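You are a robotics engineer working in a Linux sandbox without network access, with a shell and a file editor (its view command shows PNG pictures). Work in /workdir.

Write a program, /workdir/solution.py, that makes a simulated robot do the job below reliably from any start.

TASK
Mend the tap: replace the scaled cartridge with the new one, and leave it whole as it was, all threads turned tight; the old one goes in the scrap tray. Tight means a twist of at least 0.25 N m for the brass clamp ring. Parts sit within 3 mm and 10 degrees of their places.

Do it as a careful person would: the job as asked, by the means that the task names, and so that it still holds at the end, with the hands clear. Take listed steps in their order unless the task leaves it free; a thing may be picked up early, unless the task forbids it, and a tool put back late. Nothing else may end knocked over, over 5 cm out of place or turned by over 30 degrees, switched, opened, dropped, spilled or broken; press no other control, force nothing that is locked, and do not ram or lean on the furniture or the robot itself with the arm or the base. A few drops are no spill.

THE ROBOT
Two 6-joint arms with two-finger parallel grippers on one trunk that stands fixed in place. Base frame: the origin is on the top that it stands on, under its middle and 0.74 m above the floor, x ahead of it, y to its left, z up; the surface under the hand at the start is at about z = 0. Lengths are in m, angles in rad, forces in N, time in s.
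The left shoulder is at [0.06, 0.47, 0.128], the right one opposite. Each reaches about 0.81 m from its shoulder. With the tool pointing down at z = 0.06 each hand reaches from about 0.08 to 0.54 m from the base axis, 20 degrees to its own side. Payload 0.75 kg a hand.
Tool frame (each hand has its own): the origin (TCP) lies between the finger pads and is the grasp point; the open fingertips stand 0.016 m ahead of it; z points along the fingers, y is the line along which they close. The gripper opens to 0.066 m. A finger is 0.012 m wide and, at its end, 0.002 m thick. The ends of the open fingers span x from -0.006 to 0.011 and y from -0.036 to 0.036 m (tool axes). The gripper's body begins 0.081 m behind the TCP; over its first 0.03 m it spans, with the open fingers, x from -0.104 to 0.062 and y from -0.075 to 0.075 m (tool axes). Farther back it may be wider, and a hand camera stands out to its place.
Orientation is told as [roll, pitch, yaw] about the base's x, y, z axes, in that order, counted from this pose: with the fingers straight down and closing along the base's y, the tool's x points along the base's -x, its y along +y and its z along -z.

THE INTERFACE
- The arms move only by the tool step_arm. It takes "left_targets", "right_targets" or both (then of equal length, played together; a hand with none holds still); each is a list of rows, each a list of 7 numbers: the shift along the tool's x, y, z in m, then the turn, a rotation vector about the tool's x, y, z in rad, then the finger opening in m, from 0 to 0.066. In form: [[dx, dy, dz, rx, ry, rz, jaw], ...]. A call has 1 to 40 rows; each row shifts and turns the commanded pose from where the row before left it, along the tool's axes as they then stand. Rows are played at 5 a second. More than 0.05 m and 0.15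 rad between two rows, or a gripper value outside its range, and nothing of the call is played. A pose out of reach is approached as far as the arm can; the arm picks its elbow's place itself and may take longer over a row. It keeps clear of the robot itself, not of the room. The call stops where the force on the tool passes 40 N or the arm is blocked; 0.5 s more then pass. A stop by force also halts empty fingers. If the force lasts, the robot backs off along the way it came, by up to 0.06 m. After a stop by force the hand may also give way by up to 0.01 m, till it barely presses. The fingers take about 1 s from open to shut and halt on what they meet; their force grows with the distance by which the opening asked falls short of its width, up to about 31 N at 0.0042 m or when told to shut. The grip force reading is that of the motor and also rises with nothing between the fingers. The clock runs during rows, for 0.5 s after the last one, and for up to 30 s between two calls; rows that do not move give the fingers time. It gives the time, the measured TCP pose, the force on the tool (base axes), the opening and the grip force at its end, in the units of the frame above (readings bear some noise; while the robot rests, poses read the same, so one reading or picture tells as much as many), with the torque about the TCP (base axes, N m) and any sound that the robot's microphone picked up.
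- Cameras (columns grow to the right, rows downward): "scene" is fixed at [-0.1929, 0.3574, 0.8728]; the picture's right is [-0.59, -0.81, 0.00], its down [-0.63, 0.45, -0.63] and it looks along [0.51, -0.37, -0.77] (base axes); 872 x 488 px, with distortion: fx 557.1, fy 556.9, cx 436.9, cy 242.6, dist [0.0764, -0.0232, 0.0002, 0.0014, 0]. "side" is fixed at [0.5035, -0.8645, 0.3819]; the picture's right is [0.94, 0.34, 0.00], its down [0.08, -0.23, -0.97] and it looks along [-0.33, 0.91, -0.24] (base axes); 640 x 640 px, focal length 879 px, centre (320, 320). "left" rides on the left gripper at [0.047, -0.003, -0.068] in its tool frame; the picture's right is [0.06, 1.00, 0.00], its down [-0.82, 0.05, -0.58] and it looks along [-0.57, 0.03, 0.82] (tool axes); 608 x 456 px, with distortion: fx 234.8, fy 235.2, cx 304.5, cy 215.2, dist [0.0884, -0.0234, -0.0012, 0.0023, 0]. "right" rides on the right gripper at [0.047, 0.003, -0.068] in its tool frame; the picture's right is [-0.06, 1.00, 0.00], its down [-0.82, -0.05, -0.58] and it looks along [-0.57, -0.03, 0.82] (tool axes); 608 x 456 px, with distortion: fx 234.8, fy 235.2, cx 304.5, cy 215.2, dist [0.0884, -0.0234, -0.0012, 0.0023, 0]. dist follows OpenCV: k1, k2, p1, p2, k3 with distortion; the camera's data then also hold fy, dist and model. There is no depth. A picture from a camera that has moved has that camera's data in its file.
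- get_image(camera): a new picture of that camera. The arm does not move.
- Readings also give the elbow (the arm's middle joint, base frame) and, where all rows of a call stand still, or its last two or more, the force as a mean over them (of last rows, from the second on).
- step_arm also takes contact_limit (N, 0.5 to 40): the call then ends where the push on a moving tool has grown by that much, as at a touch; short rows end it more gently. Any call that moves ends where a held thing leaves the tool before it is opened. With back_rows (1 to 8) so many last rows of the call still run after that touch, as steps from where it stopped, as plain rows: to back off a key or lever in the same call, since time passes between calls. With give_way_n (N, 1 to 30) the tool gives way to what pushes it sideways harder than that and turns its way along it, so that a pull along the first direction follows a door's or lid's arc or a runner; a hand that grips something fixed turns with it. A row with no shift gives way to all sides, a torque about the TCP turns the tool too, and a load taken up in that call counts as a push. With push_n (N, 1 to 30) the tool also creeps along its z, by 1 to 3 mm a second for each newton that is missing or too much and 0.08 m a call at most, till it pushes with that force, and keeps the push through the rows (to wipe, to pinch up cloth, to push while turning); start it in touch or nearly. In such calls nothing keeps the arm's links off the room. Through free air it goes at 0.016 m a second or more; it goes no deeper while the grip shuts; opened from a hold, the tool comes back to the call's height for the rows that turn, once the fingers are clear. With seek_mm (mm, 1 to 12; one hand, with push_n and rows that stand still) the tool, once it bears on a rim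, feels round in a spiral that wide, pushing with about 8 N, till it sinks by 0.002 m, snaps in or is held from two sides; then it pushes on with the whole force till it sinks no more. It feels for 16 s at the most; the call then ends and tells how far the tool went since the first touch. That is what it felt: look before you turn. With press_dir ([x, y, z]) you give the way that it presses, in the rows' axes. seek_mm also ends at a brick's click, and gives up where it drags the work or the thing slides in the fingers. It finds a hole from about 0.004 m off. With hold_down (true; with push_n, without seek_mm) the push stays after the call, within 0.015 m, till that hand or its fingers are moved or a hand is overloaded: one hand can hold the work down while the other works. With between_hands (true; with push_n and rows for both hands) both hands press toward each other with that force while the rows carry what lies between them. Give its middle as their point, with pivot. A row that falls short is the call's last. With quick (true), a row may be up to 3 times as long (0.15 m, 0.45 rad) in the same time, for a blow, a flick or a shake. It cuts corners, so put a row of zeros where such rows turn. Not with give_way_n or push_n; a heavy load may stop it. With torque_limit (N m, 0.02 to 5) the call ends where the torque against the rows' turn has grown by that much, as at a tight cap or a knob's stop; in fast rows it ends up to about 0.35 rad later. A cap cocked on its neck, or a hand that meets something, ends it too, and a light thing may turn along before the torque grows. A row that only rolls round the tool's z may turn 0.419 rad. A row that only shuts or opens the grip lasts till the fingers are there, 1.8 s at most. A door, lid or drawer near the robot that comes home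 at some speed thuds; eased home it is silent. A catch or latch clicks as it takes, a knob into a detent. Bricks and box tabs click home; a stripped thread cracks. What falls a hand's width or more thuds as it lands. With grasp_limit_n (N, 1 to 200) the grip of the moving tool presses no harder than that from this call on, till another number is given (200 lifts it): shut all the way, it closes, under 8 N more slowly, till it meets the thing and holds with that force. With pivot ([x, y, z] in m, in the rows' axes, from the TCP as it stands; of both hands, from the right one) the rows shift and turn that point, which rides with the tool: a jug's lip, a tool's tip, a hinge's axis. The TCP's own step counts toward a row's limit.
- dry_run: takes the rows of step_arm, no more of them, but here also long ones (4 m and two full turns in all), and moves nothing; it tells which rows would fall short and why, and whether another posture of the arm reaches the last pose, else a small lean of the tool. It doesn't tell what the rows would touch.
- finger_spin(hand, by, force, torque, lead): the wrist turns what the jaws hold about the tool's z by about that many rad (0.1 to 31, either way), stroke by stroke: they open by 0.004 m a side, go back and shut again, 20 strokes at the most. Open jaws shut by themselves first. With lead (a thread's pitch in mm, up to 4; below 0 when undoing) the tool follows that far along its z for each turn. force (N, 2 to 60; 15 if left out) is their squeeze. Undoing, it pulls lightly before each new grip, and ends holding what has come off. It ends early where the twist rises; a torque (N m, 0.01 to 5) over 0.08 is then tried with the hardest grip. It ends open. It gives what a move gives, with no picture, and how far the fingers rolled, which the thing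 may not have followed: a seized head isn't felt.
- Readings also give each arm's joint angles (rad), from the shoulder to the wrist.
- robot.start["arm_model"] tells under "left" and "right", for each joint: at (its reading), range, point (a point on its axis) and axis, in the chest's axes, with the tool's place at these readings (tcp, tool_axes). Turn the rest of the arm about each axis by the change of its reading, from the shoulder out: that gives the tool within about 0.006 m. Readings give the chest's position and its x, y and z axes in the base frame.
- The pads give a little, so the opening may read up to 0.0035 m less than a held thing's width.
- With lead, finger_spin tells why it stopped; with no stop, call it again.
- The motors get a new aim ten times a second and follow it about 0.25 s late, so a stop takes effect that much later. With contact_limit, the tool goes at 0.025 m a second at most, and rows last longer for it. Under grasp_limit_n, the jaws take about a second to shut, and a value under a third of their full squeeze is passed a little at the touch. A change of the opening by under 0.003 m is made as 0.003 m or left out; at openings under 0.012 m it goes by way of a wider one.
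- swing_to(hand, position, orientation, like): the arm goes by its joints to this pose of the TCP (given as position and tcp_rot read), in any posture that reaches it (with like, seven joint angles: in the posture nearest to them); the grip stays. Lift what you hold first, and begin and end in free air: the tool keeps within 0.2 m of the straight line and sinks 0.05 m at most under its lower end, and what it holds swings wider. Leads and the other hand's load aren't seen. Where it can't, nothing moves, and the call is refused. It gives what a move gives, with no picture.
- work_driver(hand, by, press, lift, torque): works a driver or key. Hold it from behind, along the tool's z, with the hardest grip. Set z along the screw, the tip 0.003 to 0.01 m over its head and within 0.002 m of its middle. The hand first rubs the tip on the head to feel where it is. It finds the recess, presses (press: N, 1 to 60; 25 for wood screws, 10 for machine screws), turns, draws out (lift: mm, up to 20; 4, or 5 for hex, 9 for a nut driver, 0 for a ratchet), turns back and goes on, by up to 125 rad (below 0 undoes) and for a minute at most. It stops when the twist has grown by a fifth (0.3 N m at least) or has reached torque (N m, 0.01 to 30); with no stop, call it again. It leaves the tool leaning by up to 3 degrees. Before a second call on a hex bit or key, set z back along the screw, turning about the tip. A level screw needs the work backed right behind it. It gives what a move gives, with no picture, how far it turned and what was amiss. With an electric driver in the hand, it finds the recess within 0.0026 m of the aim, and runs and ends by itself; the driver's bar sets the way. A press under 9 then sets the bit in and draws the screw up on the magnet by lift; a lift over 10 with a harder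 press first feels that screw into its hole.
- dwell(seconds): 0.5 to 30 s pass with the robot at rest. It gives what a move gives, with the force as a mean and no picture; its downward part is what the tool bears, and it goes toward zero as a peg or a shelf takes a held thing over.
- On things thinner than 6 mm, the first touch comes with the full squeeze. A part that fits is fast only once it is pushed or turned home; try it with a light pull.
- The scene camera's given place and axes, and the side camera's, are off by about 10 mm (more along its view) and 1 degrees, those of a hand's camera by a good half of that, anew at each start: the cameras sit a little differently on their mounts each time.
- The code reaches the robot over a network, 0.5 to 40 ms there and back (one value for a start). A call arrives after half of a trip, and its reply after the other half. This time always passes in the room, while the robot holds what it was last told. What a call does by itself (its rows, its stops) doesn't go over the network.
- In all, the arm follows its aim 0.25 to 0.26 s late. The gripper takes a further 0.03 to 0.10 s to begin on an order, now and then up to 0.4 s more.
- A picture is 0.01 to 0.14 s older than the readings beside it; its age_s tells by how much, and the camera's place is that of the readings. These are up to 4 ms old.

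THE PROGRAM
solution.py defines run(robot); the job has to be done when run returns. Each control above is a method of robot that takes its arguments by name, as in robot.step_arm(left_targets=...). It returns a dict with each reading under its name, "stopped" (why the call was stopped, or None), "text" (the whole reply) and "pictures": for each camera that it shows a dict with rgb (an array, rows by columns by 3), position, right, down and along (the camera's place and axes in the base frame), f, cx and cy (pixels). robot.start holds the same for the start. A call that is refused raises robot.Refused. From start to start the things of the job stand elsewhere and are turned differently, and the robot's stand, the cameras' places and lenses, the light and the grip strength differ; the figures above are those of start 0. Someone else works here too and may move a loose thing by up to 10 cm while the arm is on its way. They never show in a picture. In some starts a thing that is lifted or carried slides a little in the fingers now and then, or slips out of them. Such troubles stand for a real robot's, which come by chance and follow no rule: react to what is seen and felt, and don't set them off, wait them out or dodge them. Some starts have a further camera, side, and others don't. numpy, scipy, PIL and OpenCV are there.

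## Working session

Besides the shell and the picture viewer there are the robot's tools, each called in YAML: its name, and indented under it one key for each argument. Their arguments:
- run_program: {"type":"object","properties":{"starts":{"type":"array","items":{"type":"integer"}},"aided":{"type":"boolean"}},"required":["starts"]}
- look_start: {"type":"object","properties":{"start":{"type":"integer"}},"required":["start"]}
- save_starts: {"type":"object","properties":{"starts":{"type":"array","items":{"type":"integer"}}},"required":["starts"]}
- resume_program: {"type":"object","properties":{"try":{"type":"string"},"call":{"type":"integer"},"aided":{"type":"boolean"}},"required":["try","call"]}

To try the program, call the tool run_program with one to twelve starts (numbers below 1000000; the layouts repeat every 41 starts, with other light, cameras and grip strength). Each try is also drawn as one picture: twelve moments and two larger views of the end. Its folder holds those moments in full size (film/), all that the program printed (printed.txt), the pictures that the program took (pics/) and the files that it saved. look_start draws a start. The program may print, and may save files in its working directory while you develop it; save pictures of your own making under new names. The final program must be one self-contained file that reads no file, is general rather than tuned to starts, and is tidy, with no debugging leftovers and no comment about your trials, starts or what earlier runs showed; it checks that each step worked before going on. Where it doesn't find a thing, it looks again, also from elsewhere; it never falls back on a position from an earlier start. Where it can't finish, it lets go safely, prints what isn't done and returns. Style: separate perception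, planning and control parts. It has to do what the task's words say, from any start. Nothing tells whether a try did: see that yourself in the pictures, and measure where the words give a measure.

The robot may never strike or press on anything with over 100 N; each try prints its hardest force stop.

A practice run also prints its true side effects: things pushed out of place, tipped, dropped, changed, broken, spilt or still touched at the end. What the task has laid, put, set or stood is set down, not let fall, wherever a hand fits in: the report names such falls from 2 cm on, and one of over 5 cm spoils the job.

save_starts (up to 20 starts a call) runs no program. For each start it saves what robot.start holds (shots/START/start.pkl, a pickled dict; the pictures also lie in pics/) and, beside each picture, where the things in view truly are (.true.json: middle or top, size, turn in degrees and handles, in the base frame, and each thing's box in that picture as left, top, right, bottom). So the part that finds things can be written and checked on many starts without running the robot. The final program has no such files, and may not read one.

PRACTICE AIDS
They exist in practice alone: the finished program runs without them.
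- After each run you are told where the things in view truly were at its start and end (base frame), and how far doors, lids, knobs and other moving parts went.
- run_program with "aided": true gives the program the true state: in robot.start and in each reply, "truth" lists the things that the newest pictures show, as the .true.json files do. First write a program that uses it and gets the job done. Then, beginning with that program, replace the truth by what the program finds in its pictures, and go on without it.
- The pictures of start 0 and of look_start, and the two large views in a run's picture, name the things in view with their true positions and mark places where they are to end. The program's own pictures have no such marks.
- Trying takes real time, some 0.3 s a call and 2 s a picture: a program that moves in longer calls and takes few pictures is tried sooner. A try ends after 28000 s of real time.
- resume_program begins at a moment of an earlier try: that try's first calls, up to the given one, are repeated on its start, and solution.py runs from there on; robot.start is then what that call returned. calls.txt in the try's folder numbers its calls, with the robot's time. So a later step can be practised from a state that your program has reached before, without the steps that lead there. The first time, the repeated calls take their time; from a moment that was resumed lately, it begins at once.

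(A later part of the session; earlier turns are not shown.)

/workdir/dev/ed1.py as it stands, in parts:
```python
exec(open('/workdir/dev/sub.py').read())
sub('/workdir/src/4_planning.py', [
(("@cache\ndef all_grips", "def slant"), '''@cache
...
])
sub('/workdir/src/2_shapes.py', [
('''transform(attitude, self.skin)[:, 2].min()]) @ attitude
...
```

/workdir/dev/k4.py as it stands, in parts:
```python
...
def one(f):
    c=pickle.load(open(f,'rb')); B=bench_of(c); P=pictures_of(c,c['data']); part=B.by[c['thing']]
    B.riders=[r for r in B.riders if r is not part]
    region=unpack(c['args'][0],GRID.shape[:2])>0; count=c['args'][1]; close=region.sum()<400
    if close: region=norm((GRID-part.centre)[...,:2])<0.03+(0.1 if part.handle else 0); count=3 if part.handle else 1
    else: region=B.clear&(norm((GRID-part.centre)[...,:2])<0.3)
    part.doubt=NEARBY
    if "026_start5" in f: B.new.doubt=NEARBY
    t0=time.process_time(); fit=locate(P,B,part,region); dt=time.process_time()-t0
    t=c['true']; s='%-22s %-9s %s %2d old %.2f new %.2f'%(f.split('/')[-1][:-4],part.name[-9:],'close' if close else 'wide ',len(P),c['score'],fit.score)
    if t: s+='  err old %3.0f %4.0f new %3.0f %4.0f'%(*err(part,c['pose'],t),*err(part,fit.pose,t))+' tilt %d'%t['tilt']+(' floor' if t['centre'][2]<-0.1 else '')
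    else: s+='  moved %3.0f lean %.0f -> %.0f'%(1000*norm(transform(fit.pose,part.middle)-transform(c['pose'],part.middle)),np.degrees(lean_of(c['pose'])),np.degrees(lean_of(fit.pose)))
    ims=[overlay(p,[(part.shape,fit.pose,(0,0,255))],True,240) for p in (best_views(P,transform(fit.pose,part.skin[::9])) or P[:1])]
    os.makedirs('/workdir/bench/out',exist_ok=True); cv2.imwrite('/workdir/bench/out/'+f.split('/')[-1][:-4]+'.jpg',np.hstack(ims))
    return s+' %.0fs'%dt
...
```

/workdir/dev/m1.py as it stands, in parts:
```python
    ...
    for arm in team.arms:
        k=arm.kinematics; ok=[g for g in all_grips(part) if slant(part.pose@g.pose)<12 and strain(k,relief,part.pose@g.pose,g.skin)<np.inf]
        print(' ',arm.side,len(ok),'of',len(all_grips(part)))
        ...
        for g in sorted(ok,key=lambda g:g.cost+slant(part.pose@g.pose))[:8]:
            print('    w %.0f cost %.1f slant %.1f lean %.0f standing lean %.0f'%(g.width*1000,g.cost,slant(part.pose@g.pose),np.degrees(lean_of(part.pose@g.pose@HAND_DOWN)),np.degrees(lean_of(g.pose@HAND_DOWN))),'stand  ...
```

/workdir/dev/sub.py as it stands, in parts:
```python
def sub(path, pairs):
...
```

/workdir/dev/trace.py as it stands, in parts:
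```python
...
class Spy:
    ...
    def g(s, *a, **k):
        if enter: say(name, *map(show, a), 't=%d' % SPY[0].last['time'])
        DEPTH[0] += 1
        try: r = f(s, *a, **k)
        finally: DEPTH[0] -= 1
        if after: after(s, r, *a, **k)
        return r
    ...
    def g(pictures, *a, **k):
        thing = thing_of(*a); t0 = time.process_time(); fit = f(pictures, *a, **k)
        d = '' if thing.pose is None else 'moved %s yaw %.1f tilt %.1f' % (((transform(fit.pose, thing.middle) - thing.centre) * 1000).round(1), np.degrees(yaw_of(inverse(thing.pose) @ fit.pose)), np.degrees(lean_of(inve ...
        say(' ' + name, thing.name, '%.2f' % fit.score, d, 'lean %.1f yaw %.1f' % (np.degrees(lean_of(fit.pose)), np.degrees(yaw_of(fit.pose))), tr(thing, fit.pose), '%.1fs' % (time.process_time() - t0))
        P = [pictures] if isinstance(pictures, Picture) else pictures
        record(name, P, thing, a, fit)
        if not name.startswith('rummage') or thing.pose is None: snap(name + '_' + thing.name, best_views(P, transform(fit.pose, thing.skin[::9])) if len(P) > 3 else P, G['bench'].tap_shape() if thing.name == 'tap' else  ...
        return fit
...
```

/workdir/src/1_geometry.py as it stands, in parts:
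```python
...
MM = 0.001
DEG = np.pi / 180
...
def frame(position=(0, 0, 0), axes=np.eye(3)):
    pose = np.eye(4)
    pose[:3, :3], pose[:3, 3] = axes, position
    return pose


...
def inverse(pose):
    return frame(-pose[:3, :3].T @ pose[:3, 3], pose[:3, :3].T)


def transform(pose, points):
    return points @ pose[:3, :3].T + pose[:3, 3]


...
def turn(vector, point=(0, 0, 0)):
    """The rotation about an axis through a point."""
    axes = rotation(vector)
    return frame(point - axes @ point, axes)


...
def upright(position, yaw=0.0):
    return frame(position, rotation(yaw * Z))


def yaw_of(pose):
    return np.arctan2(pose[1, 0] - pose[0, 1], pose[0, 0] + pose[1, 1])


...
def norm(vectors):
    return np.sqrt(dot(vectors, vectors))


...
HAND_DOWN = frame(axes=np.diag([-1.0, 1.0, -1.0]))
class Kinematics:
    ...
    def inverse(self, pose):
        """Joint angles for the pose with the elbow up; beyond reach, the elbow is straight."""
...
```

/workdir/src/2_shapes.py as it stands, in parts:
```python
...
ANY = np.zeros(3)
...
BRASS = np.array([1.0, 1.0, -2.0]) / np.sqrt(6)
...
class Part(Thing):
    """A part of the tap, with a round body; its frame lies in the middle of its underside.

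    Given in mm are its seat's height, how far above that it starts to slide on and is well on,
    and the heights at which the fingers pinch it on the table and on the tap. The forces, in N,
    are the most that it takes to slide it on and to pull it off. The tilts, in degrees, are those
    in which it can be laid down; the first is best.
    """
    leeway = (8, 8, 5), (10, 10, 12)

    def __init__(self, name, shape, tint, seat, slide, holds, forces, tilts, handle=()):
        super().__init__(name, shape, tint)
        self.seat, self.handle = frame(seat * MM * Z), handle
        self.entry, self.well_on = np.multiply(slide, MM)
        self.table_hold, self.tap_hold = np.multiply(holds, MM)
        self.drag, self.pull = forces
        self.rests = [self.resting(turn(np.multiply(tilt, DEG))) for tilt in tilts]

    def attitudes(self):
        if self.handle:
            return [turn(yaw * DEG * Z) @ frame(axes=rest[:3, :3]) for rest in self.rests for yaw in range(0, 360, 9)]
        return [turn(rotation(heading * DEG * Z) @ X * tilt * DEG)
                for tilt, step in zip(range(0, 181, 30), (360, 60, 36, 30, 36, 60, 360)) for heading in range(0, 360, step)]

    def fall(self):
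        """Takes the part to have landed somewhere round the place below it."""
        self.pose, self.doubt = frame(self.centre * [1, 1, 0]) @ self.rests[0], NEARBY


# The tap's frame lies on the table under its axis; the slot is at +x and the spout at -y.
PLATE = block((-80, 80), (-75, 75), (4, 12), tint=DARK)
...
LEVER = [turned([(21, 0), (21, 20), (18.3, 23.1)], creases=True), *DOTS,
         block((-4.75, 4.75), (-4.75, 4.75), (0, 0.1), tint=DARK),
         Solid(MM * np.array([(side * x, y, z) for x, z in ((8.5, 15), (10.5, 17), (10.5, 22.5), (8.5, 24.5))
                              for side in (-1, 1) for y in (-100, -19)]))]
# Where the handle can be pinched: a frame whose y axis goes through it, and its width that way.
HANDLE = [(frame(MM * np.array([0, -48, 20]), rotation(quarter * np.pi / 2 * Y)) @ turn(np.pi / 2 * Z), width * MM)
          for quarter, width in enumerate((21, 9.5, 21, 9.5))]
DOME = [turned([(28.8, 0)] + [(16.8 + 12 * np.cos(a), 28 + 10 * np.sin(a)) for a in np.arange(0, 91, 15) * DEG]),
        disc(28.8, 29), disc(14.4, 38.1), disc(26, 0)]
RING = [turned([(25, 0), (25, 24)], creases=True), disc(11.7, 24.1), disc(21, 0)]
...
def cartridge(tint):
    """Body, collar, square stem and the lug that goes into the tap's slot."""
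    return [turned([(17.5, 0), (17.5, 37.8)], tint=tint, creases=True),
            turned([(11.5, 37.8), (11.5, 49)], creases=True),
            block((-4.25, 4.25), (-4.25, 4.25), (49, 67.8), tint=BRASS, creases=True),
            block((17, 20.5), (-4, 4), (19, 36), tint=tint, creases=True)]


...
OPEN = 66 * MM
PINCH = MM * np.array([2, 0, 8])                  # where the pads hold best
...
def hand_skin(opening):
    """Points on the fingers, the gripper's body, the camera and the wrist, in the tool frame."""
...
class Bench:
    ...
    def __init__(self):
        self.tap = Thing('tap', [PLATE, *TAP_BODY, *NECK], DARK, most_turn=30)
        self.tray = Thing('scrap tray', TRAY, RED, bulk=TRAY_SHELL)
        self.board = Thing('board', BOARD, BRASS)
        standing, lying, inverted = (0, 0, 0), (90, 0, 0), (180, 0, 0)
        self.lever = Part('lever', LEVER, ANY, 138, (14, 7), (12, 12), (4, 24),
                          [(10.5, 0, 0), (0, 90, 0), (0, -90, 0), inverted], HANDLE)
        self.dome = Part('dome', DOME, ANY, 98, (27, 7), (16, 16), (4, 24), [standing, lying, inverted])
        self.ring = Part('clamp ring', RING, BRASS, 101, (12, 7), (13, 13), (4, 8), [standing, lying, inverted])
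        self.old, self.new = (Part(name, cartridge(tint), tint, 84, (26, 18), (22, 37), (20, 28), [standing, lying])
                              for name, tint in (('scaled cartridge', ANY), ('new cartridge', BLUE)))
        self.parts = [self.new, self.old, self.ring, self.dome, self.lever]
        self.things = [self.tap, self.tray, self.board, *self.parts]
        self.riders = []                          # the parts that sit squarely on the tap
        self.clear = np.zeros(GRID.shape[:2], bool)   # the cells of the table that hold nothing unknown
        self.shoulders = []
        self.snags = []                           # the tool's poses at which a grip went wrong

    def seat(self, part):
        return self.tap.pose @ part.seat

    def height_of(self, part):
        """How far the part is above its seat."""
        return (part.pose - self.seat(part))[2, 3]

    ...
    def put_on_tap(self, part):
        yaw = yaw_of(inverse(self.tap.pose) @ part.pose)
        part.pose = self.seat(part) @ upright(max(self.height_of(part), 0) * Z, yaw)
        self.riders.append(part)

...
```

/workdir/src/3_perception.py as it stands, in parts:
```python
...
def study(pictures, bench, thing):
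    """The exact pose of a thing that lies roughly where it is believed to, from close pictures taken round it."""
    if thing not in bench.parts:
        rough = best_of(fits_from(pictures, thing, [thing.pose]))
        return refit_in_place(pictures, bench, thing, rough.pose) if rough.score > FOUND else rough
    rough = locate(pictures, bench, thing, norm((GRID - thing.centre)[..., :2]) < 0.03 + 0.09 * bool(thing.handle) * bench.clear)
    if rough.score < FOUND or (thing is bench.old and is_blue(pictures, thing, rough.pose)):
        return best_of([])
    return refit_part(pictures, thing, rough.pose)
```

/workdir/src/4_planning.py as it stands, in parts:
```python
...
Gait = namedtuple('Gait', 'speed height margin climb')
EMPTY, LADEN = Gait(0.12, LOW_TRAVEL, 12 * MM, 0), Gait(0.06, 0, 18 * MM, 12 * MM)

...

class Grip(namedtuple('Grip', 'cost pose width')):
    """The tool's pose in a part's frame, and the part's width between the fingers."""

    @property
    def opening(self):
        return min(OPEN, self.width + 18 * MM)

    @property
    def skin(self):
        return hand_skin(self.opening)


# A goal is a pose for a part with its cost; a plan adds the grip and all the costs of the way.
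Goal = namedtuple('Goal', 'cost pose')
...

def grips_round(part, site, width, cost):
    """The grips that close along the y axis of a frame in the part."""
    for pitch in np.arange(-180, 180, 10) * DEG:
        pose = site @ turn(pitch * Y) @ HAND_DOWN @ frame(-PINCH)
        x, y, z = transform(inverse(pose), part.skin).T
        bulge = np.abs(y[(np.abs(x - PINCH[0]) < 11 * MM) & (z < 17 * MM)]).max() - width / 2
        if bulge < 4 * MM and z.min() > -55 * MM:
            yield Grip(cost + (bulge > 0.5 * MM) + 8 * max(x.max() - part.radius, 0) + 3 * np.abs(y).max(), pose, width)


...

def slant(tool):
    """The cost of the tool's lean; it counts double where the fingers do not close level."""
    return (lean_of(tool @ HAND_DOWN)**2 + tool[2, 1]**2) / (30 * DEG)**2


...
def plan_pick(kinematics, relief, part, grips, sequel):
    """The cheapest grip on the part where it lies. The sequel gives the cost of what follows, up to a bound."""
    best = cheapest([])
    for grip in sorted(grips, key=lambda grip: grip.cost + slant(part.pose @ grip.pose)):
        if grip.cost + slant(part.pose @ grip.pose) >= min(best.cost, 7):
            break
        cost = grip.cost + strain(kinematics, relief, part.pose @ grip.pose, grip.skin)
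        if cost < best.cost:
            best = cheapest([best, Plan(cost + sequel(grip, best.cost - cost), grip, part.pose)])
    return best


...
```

View /workdir/pics/sheet.jpg

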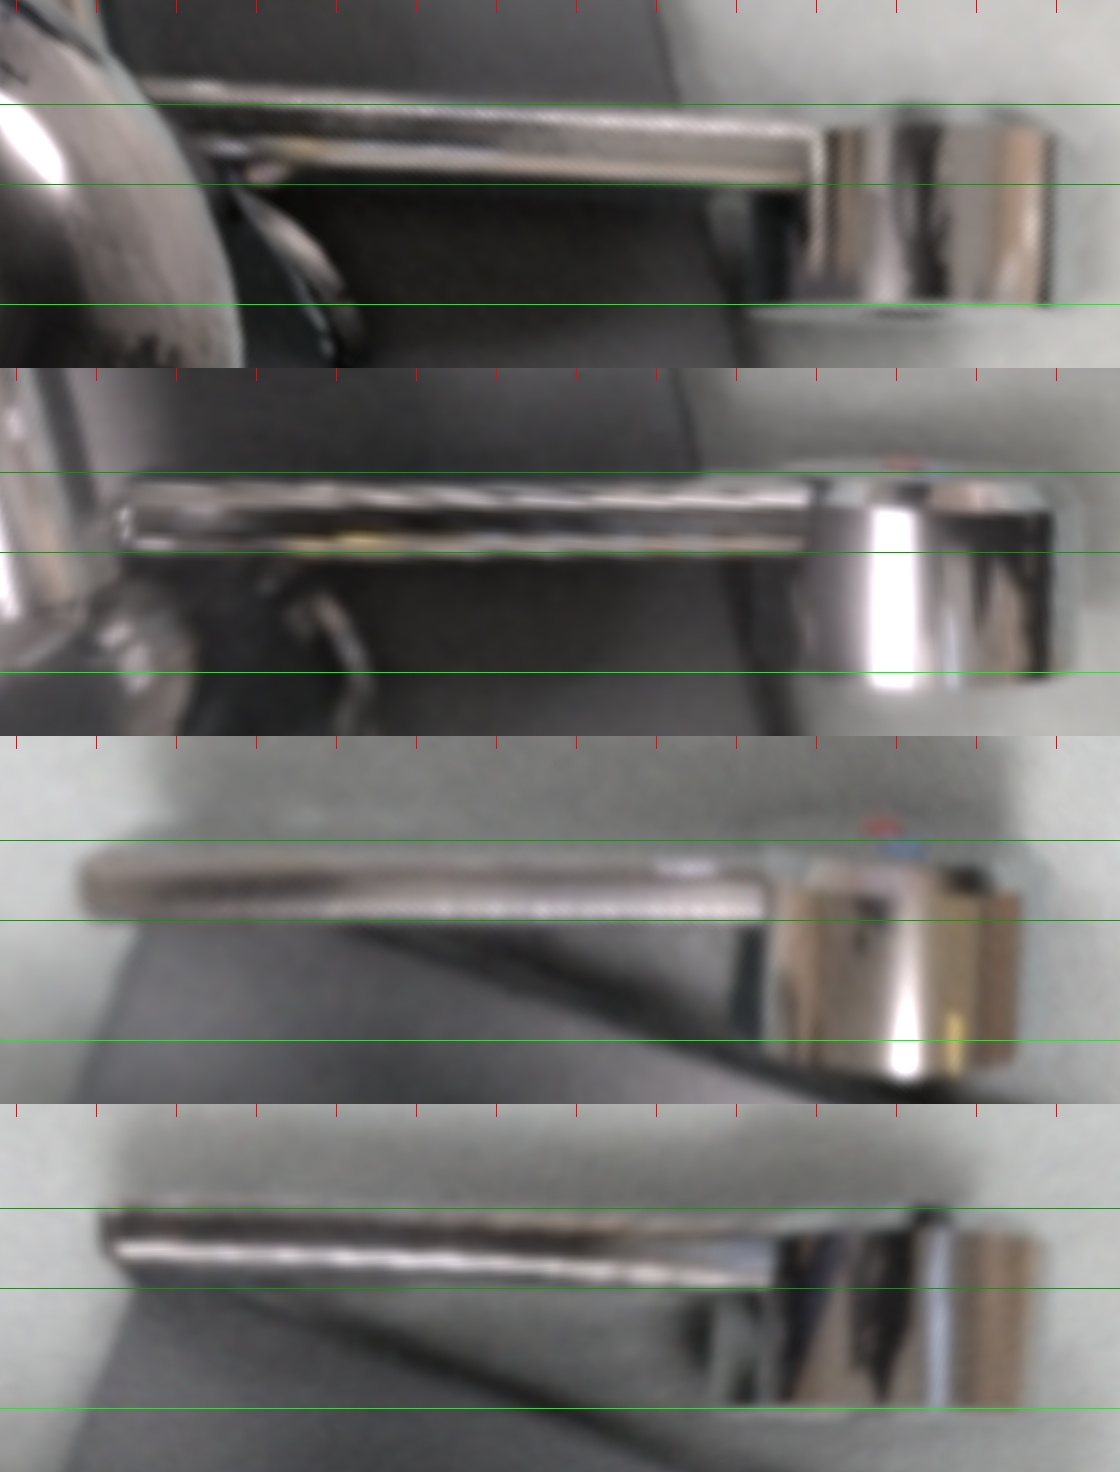

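```bash
cd /workdir && cat > /tmp/e.py <<'EOF'
exec(open('/workdir/dev/sub.py').read())
sub('/workdir/src/2_shapes.py', [
("""    in which it can be laid down; the first is best.
""", """    in which it can be laid down; the first is best. Its sites are other places to pinch it.
"""),
("forces, tilts, handle=()):", "forces, tilts, sites):"),
("self.seat, self.handle = frame(seat * MM * Z), handle", "self.seat, self.sites, self.is_long = frame(seat * MM * Z), sites, norm(self.heart[:2]) > self.radius"),
("        if self.handle:\n", "        if self.is_long:\n"),
(("# Where the handle can be pinched", "DOME = "), ""),
("# The tap's frame lies on the table", '''Site = namedtuple('Site', 'pose width')           # a place to pinch; the fingers close along its y axis


def flats(centre, axis, widths):
    """The sites across a four-sided bar that runs along the y or z axis, given in mm."""
    return [Site(frame(np.multiply(centre, MM)) @ turn(quarter * np.pi / 2 * axis) @ turn(np.pi / 2 * Z), widths[quarter % 2] * MM)
            for quarter in range(4)]


def end_faces(solid):
    """The sites from end to end of a round solid, close to its wall."""
    radius, _, height = solid.vertices.max(0)
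    return [Site(turn(azimuth * DEG * Z) @ frame((radius - 10 * MM, 0, height / 2)) @ turn(side * np.pi / 2 * X), height)
            for azimuth in range(0, 360, 30) for side in (-1, 1)]


# The tap's frame lies on the table'''),
("""        self.lever = Part('lever', LEVER, ANY, 138, (14, 7), (12, 12), (4, 24),
                          [(10.5, 0, 0), (0, 90, 0), (0, -90, 0), inverted], HANDLE)
        self.dome = Part('dome', DOME, ANY, 98, (27, 7), (16, 16), (4, 24), [standing, lying, inverted])
        self.ring = Part('clamp ring', RING, BRASS, 101, (12, 7), (13, 13), (4, 8), [standing, lying, inverted])
        self.old, self.new = (Part(name, cartridge(tint), tint, 84, (26, 18), (22, 37), (20, 28), [standing, lying])
""", """        handle = [site for y in (-35, -50, -70, -90) for site in flats((0, y, 19.5), Y, (21, 9))]
        stem = flats((0, 0, 59), Z, (8.5, 8.5))
        self.lever = Part('lever', LEVER, ANY, 138, (14, 7), (12, 12), (4, 24),
                          [(10.5, 0, 0), (0, 90, 0), (0, -90, 0), inverted], handle + end_faces(LEVER[0]))
        self.dome = Part('dome', DOME, ANY, 98, (27, 7), (16, 16), (4, 24), [standing, lying, inverted], end_faces(DOME[0]))
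        self.ring = Part('clamp ring', RING, BRASS, 101, (12, 7), (13, 13), (4, 8), [standing, lying, inverted], end_faces(RING[0]))
        self.old, self.new = (Part(name, cartridge(tint), tint, 84, (26, 18), (22, 37), (20, 28), [standing, lying], stem)
"""),
("""        yaw = yaw_of(inverse(self.tap.pose) @ part.pose)
        part.pose = self.seat(part) @ upright(max(self.height_of(part), 0) * Z, yaw)
""", """        \"\"\"Counts the part among the riders; once it is well on, it can only sit squarely.\"\"\"
        if self.height_of(part) < part.well_on:
            part.pose = self.seat(part) @ upright(max(self.height_of(part), 0) * Z, yaw_of(inverse(self.tap.pose) @ part.pose))
"""),
])
sub('/workdir/src/3_perception.py', [("0.09 * bool(thing.handle) * bench.clear", "0.09 * thing.is_long * bench.clear")])
sub('/workdir/src/4_planning.py', [
("Gait(0.06, 0, 18 * MM, 12 * MM)", "Gait(0.06, 0, 18 * MM, 16 * MM)"),
(("class Grip(", "# A goal is"), '''class Grip(namedtuple('Grip', 'cost pose width spare', defaults=[18 * MM])):
    """The tool's pose in a part's frame, the part's width there, and how much wider the fingers open."""

    @property
    def opening(self):
        return min(OPEN, self.width + self.spare)

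    @property
    def skin(self):
        return hand_skin(self.opening)


'''),
(("def grips_round", "def slant"), '''def grips_at(part, site, cost):
    """The grips from all round a site."""
    for pitch in np.arange(-180, 180, 10) * DEG:
        pose = site.pose @ turn(pitch * Y) @ HAND_DOWN @ frame(-PINCH)
        x, y, z = transform(inverse(pose), part.skin).T
        bulge = np.abs(y[(np.abs(x - PINCH[0]) < 11 * MM) & (z < 17 * MM)]).max() - site.width / 2
        if bulge < 4 * MM and z.min() > -55 * MM:
            yield Grip(cost + (bulge > 0.5 * MM) + 8 * max(x.max() - part.radius, 0) + 3 * np.abs(y).max(), pose, site.width)


@cache
def body_grips(part, hold):
    return [grip for azimuth in np.arange(0, 360, 15) * DEG
            for grip in grips_at(part, Site(upright(hold * Z, azimuth), 2 * part.radius), 0)]


@cache
def all_grips(part):
    """All the ways to grip a part; each also with the mere fingertips and little room to spare."""
    grips = [grip for hold in sorted({part.table_hold, part.tap_hold}) for grip in body_grips(part, hold)]
    grips += [grip for site in part.sites for grip in grips_at(part, site, 2 + 30 * norm(site.pose[:3, 3] - part.heart))]
    return grips + [Grip(grip.cost + 1.5, grip.pose @ frame(-4 * MM * Z), grip.width, 9 * MM) for grip in grips]


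'''),
("min(best.cost, 7):", "min(best.cost, 10):"),
])
sub('/workdir/dev/k4.py', [("(0.1 if part.handle else 0); count=3 if part.handle else 1","(0.1 if part.is_long else 0)")])
sub('/workdir/dev/m1.py', [("ok=[g for g in all_grips(part) if slant(part.pose@g.pose)<12", "ok=[g for g in all_grips(part) if g.cost+slant(part.pose@g.pose)<10"),("'    w %.0f cost","'    spare %.0f'%(g.spare*1000),'w %.0f cost"),("[:8]","[:5]")])
EOF
python /tmp/e.py; time python dev/m1.py 027_start1 027_start5 027_start10 027_start11
```

```text
027_start1 lever [[209.8 125.9  21.5] mm, lean [-60.5 -29.5], yaw 26.0]
  left 57 of 2676
    spare 18 w 23 cost 4.1 slant 0.3 lean 16 standing lean 90 stand inf handover inf
    spare 18 w 23 cost 4.2 slant 0.3 lean 16 standing lean 90 stand inf handover inf
    spare 18 w 23 cost 4.3 slant 0.3 lean 16 standing lean 90 stand inf handover inf
    spare 18 w 23 cost 4.4 slant 0.3 lean 16 standing lean 90 stand inf handover 2.9
    spare 18 w 23 cost 4.4 slant 0.3 lean 16 standing lean 90 stand inf handover inf
  right 0 of 2676
027_start5 new cartridge [[188.3 173.3  16.7] mm, lean [-57.4 -32.6], yaw -96.7]
  left 33 of 3464
    spare 9 w 35 cost 1.6 slant 0.2 lean 12 standing lean 100 stand inf handover inf
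    spare 9 w 35 cost 1.8 slant 0.1 lean 6 standing lean 90 stand inf handover inf
    spare 9 w 35 cost 1.8 slant 0.2 lean 11 standing lean 80 stand inf handover inf
    spare 9 w 35 cost 1.8 slant 0.2 lean 12 standing lean 100 stand inf handover inf
    spare 9 w 35 cost 1.6 slant 0.5 lean 21 standing lean 110 stand inf handover 1.5
  right 1 of 3464
    spare 9 w 35 cost 1.7 slant 1.0 lean 30 standing lean 60 stand inf handover inf
027_start10 lever [[181.  162.2  21.3] mm, lean [-49.6  40.2], yaw -43.1]
  left 215 of 2676
    spare 18 w 9 cost 3.6 slant 0.0 lean 4 standing lean 90 stand inf handover 1.5
    spare 18 w 9 cost 3.7 slant 0.4 lean 18 standing lean 90 stand inf handover inf
    spare 18 w 23 cost 4.0 slant 0.4 lean 18 standing lean 90 stand inf handover inf
    spare 18 w 23 cost 4.3 slant 0.1 lean 8 standing lean 90 stand inf handover inf
    spare 18 w 23 cost 4.1 slant 0.4 lean 18 standing lean 90 stand inf handover inf
  right 1 of 2676
    spare 9 w 9 cost 5.2 slant 0.6 lean 23 standing lean 90 stand inf handover 1.3
027_start11 clamp ring [[ 227.6 -316.8   29.1] mm, lean [-58.6  31.4], yaw -15.4]
  left 0 of 3456
  right 11 of 3456
    spare 18 w 24 cost 2.5 slant 0.0 lean 6 standing lean 90 stand inf handover 1.0
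    spare 18 w 24 cost 2.5 slant 0.0 lean 6 standing lean 90 stand inf handover 1.0
    spare 18 w 24 cost 2.6 slant 0.0 lean 6 standing lean 90 stand inf handover 1.1
    spare 18 w 24 cost 2.5 slant 0.3 lean 16 standing lean 90 stand inf handover 1.0
    spare 18 w 24 cost 2.5 slant 0.8 lean 26 standing lean 90 stand inf handover 1.0
real	0m10.993s
user	0m10.631s
sys	0m0.433s
```

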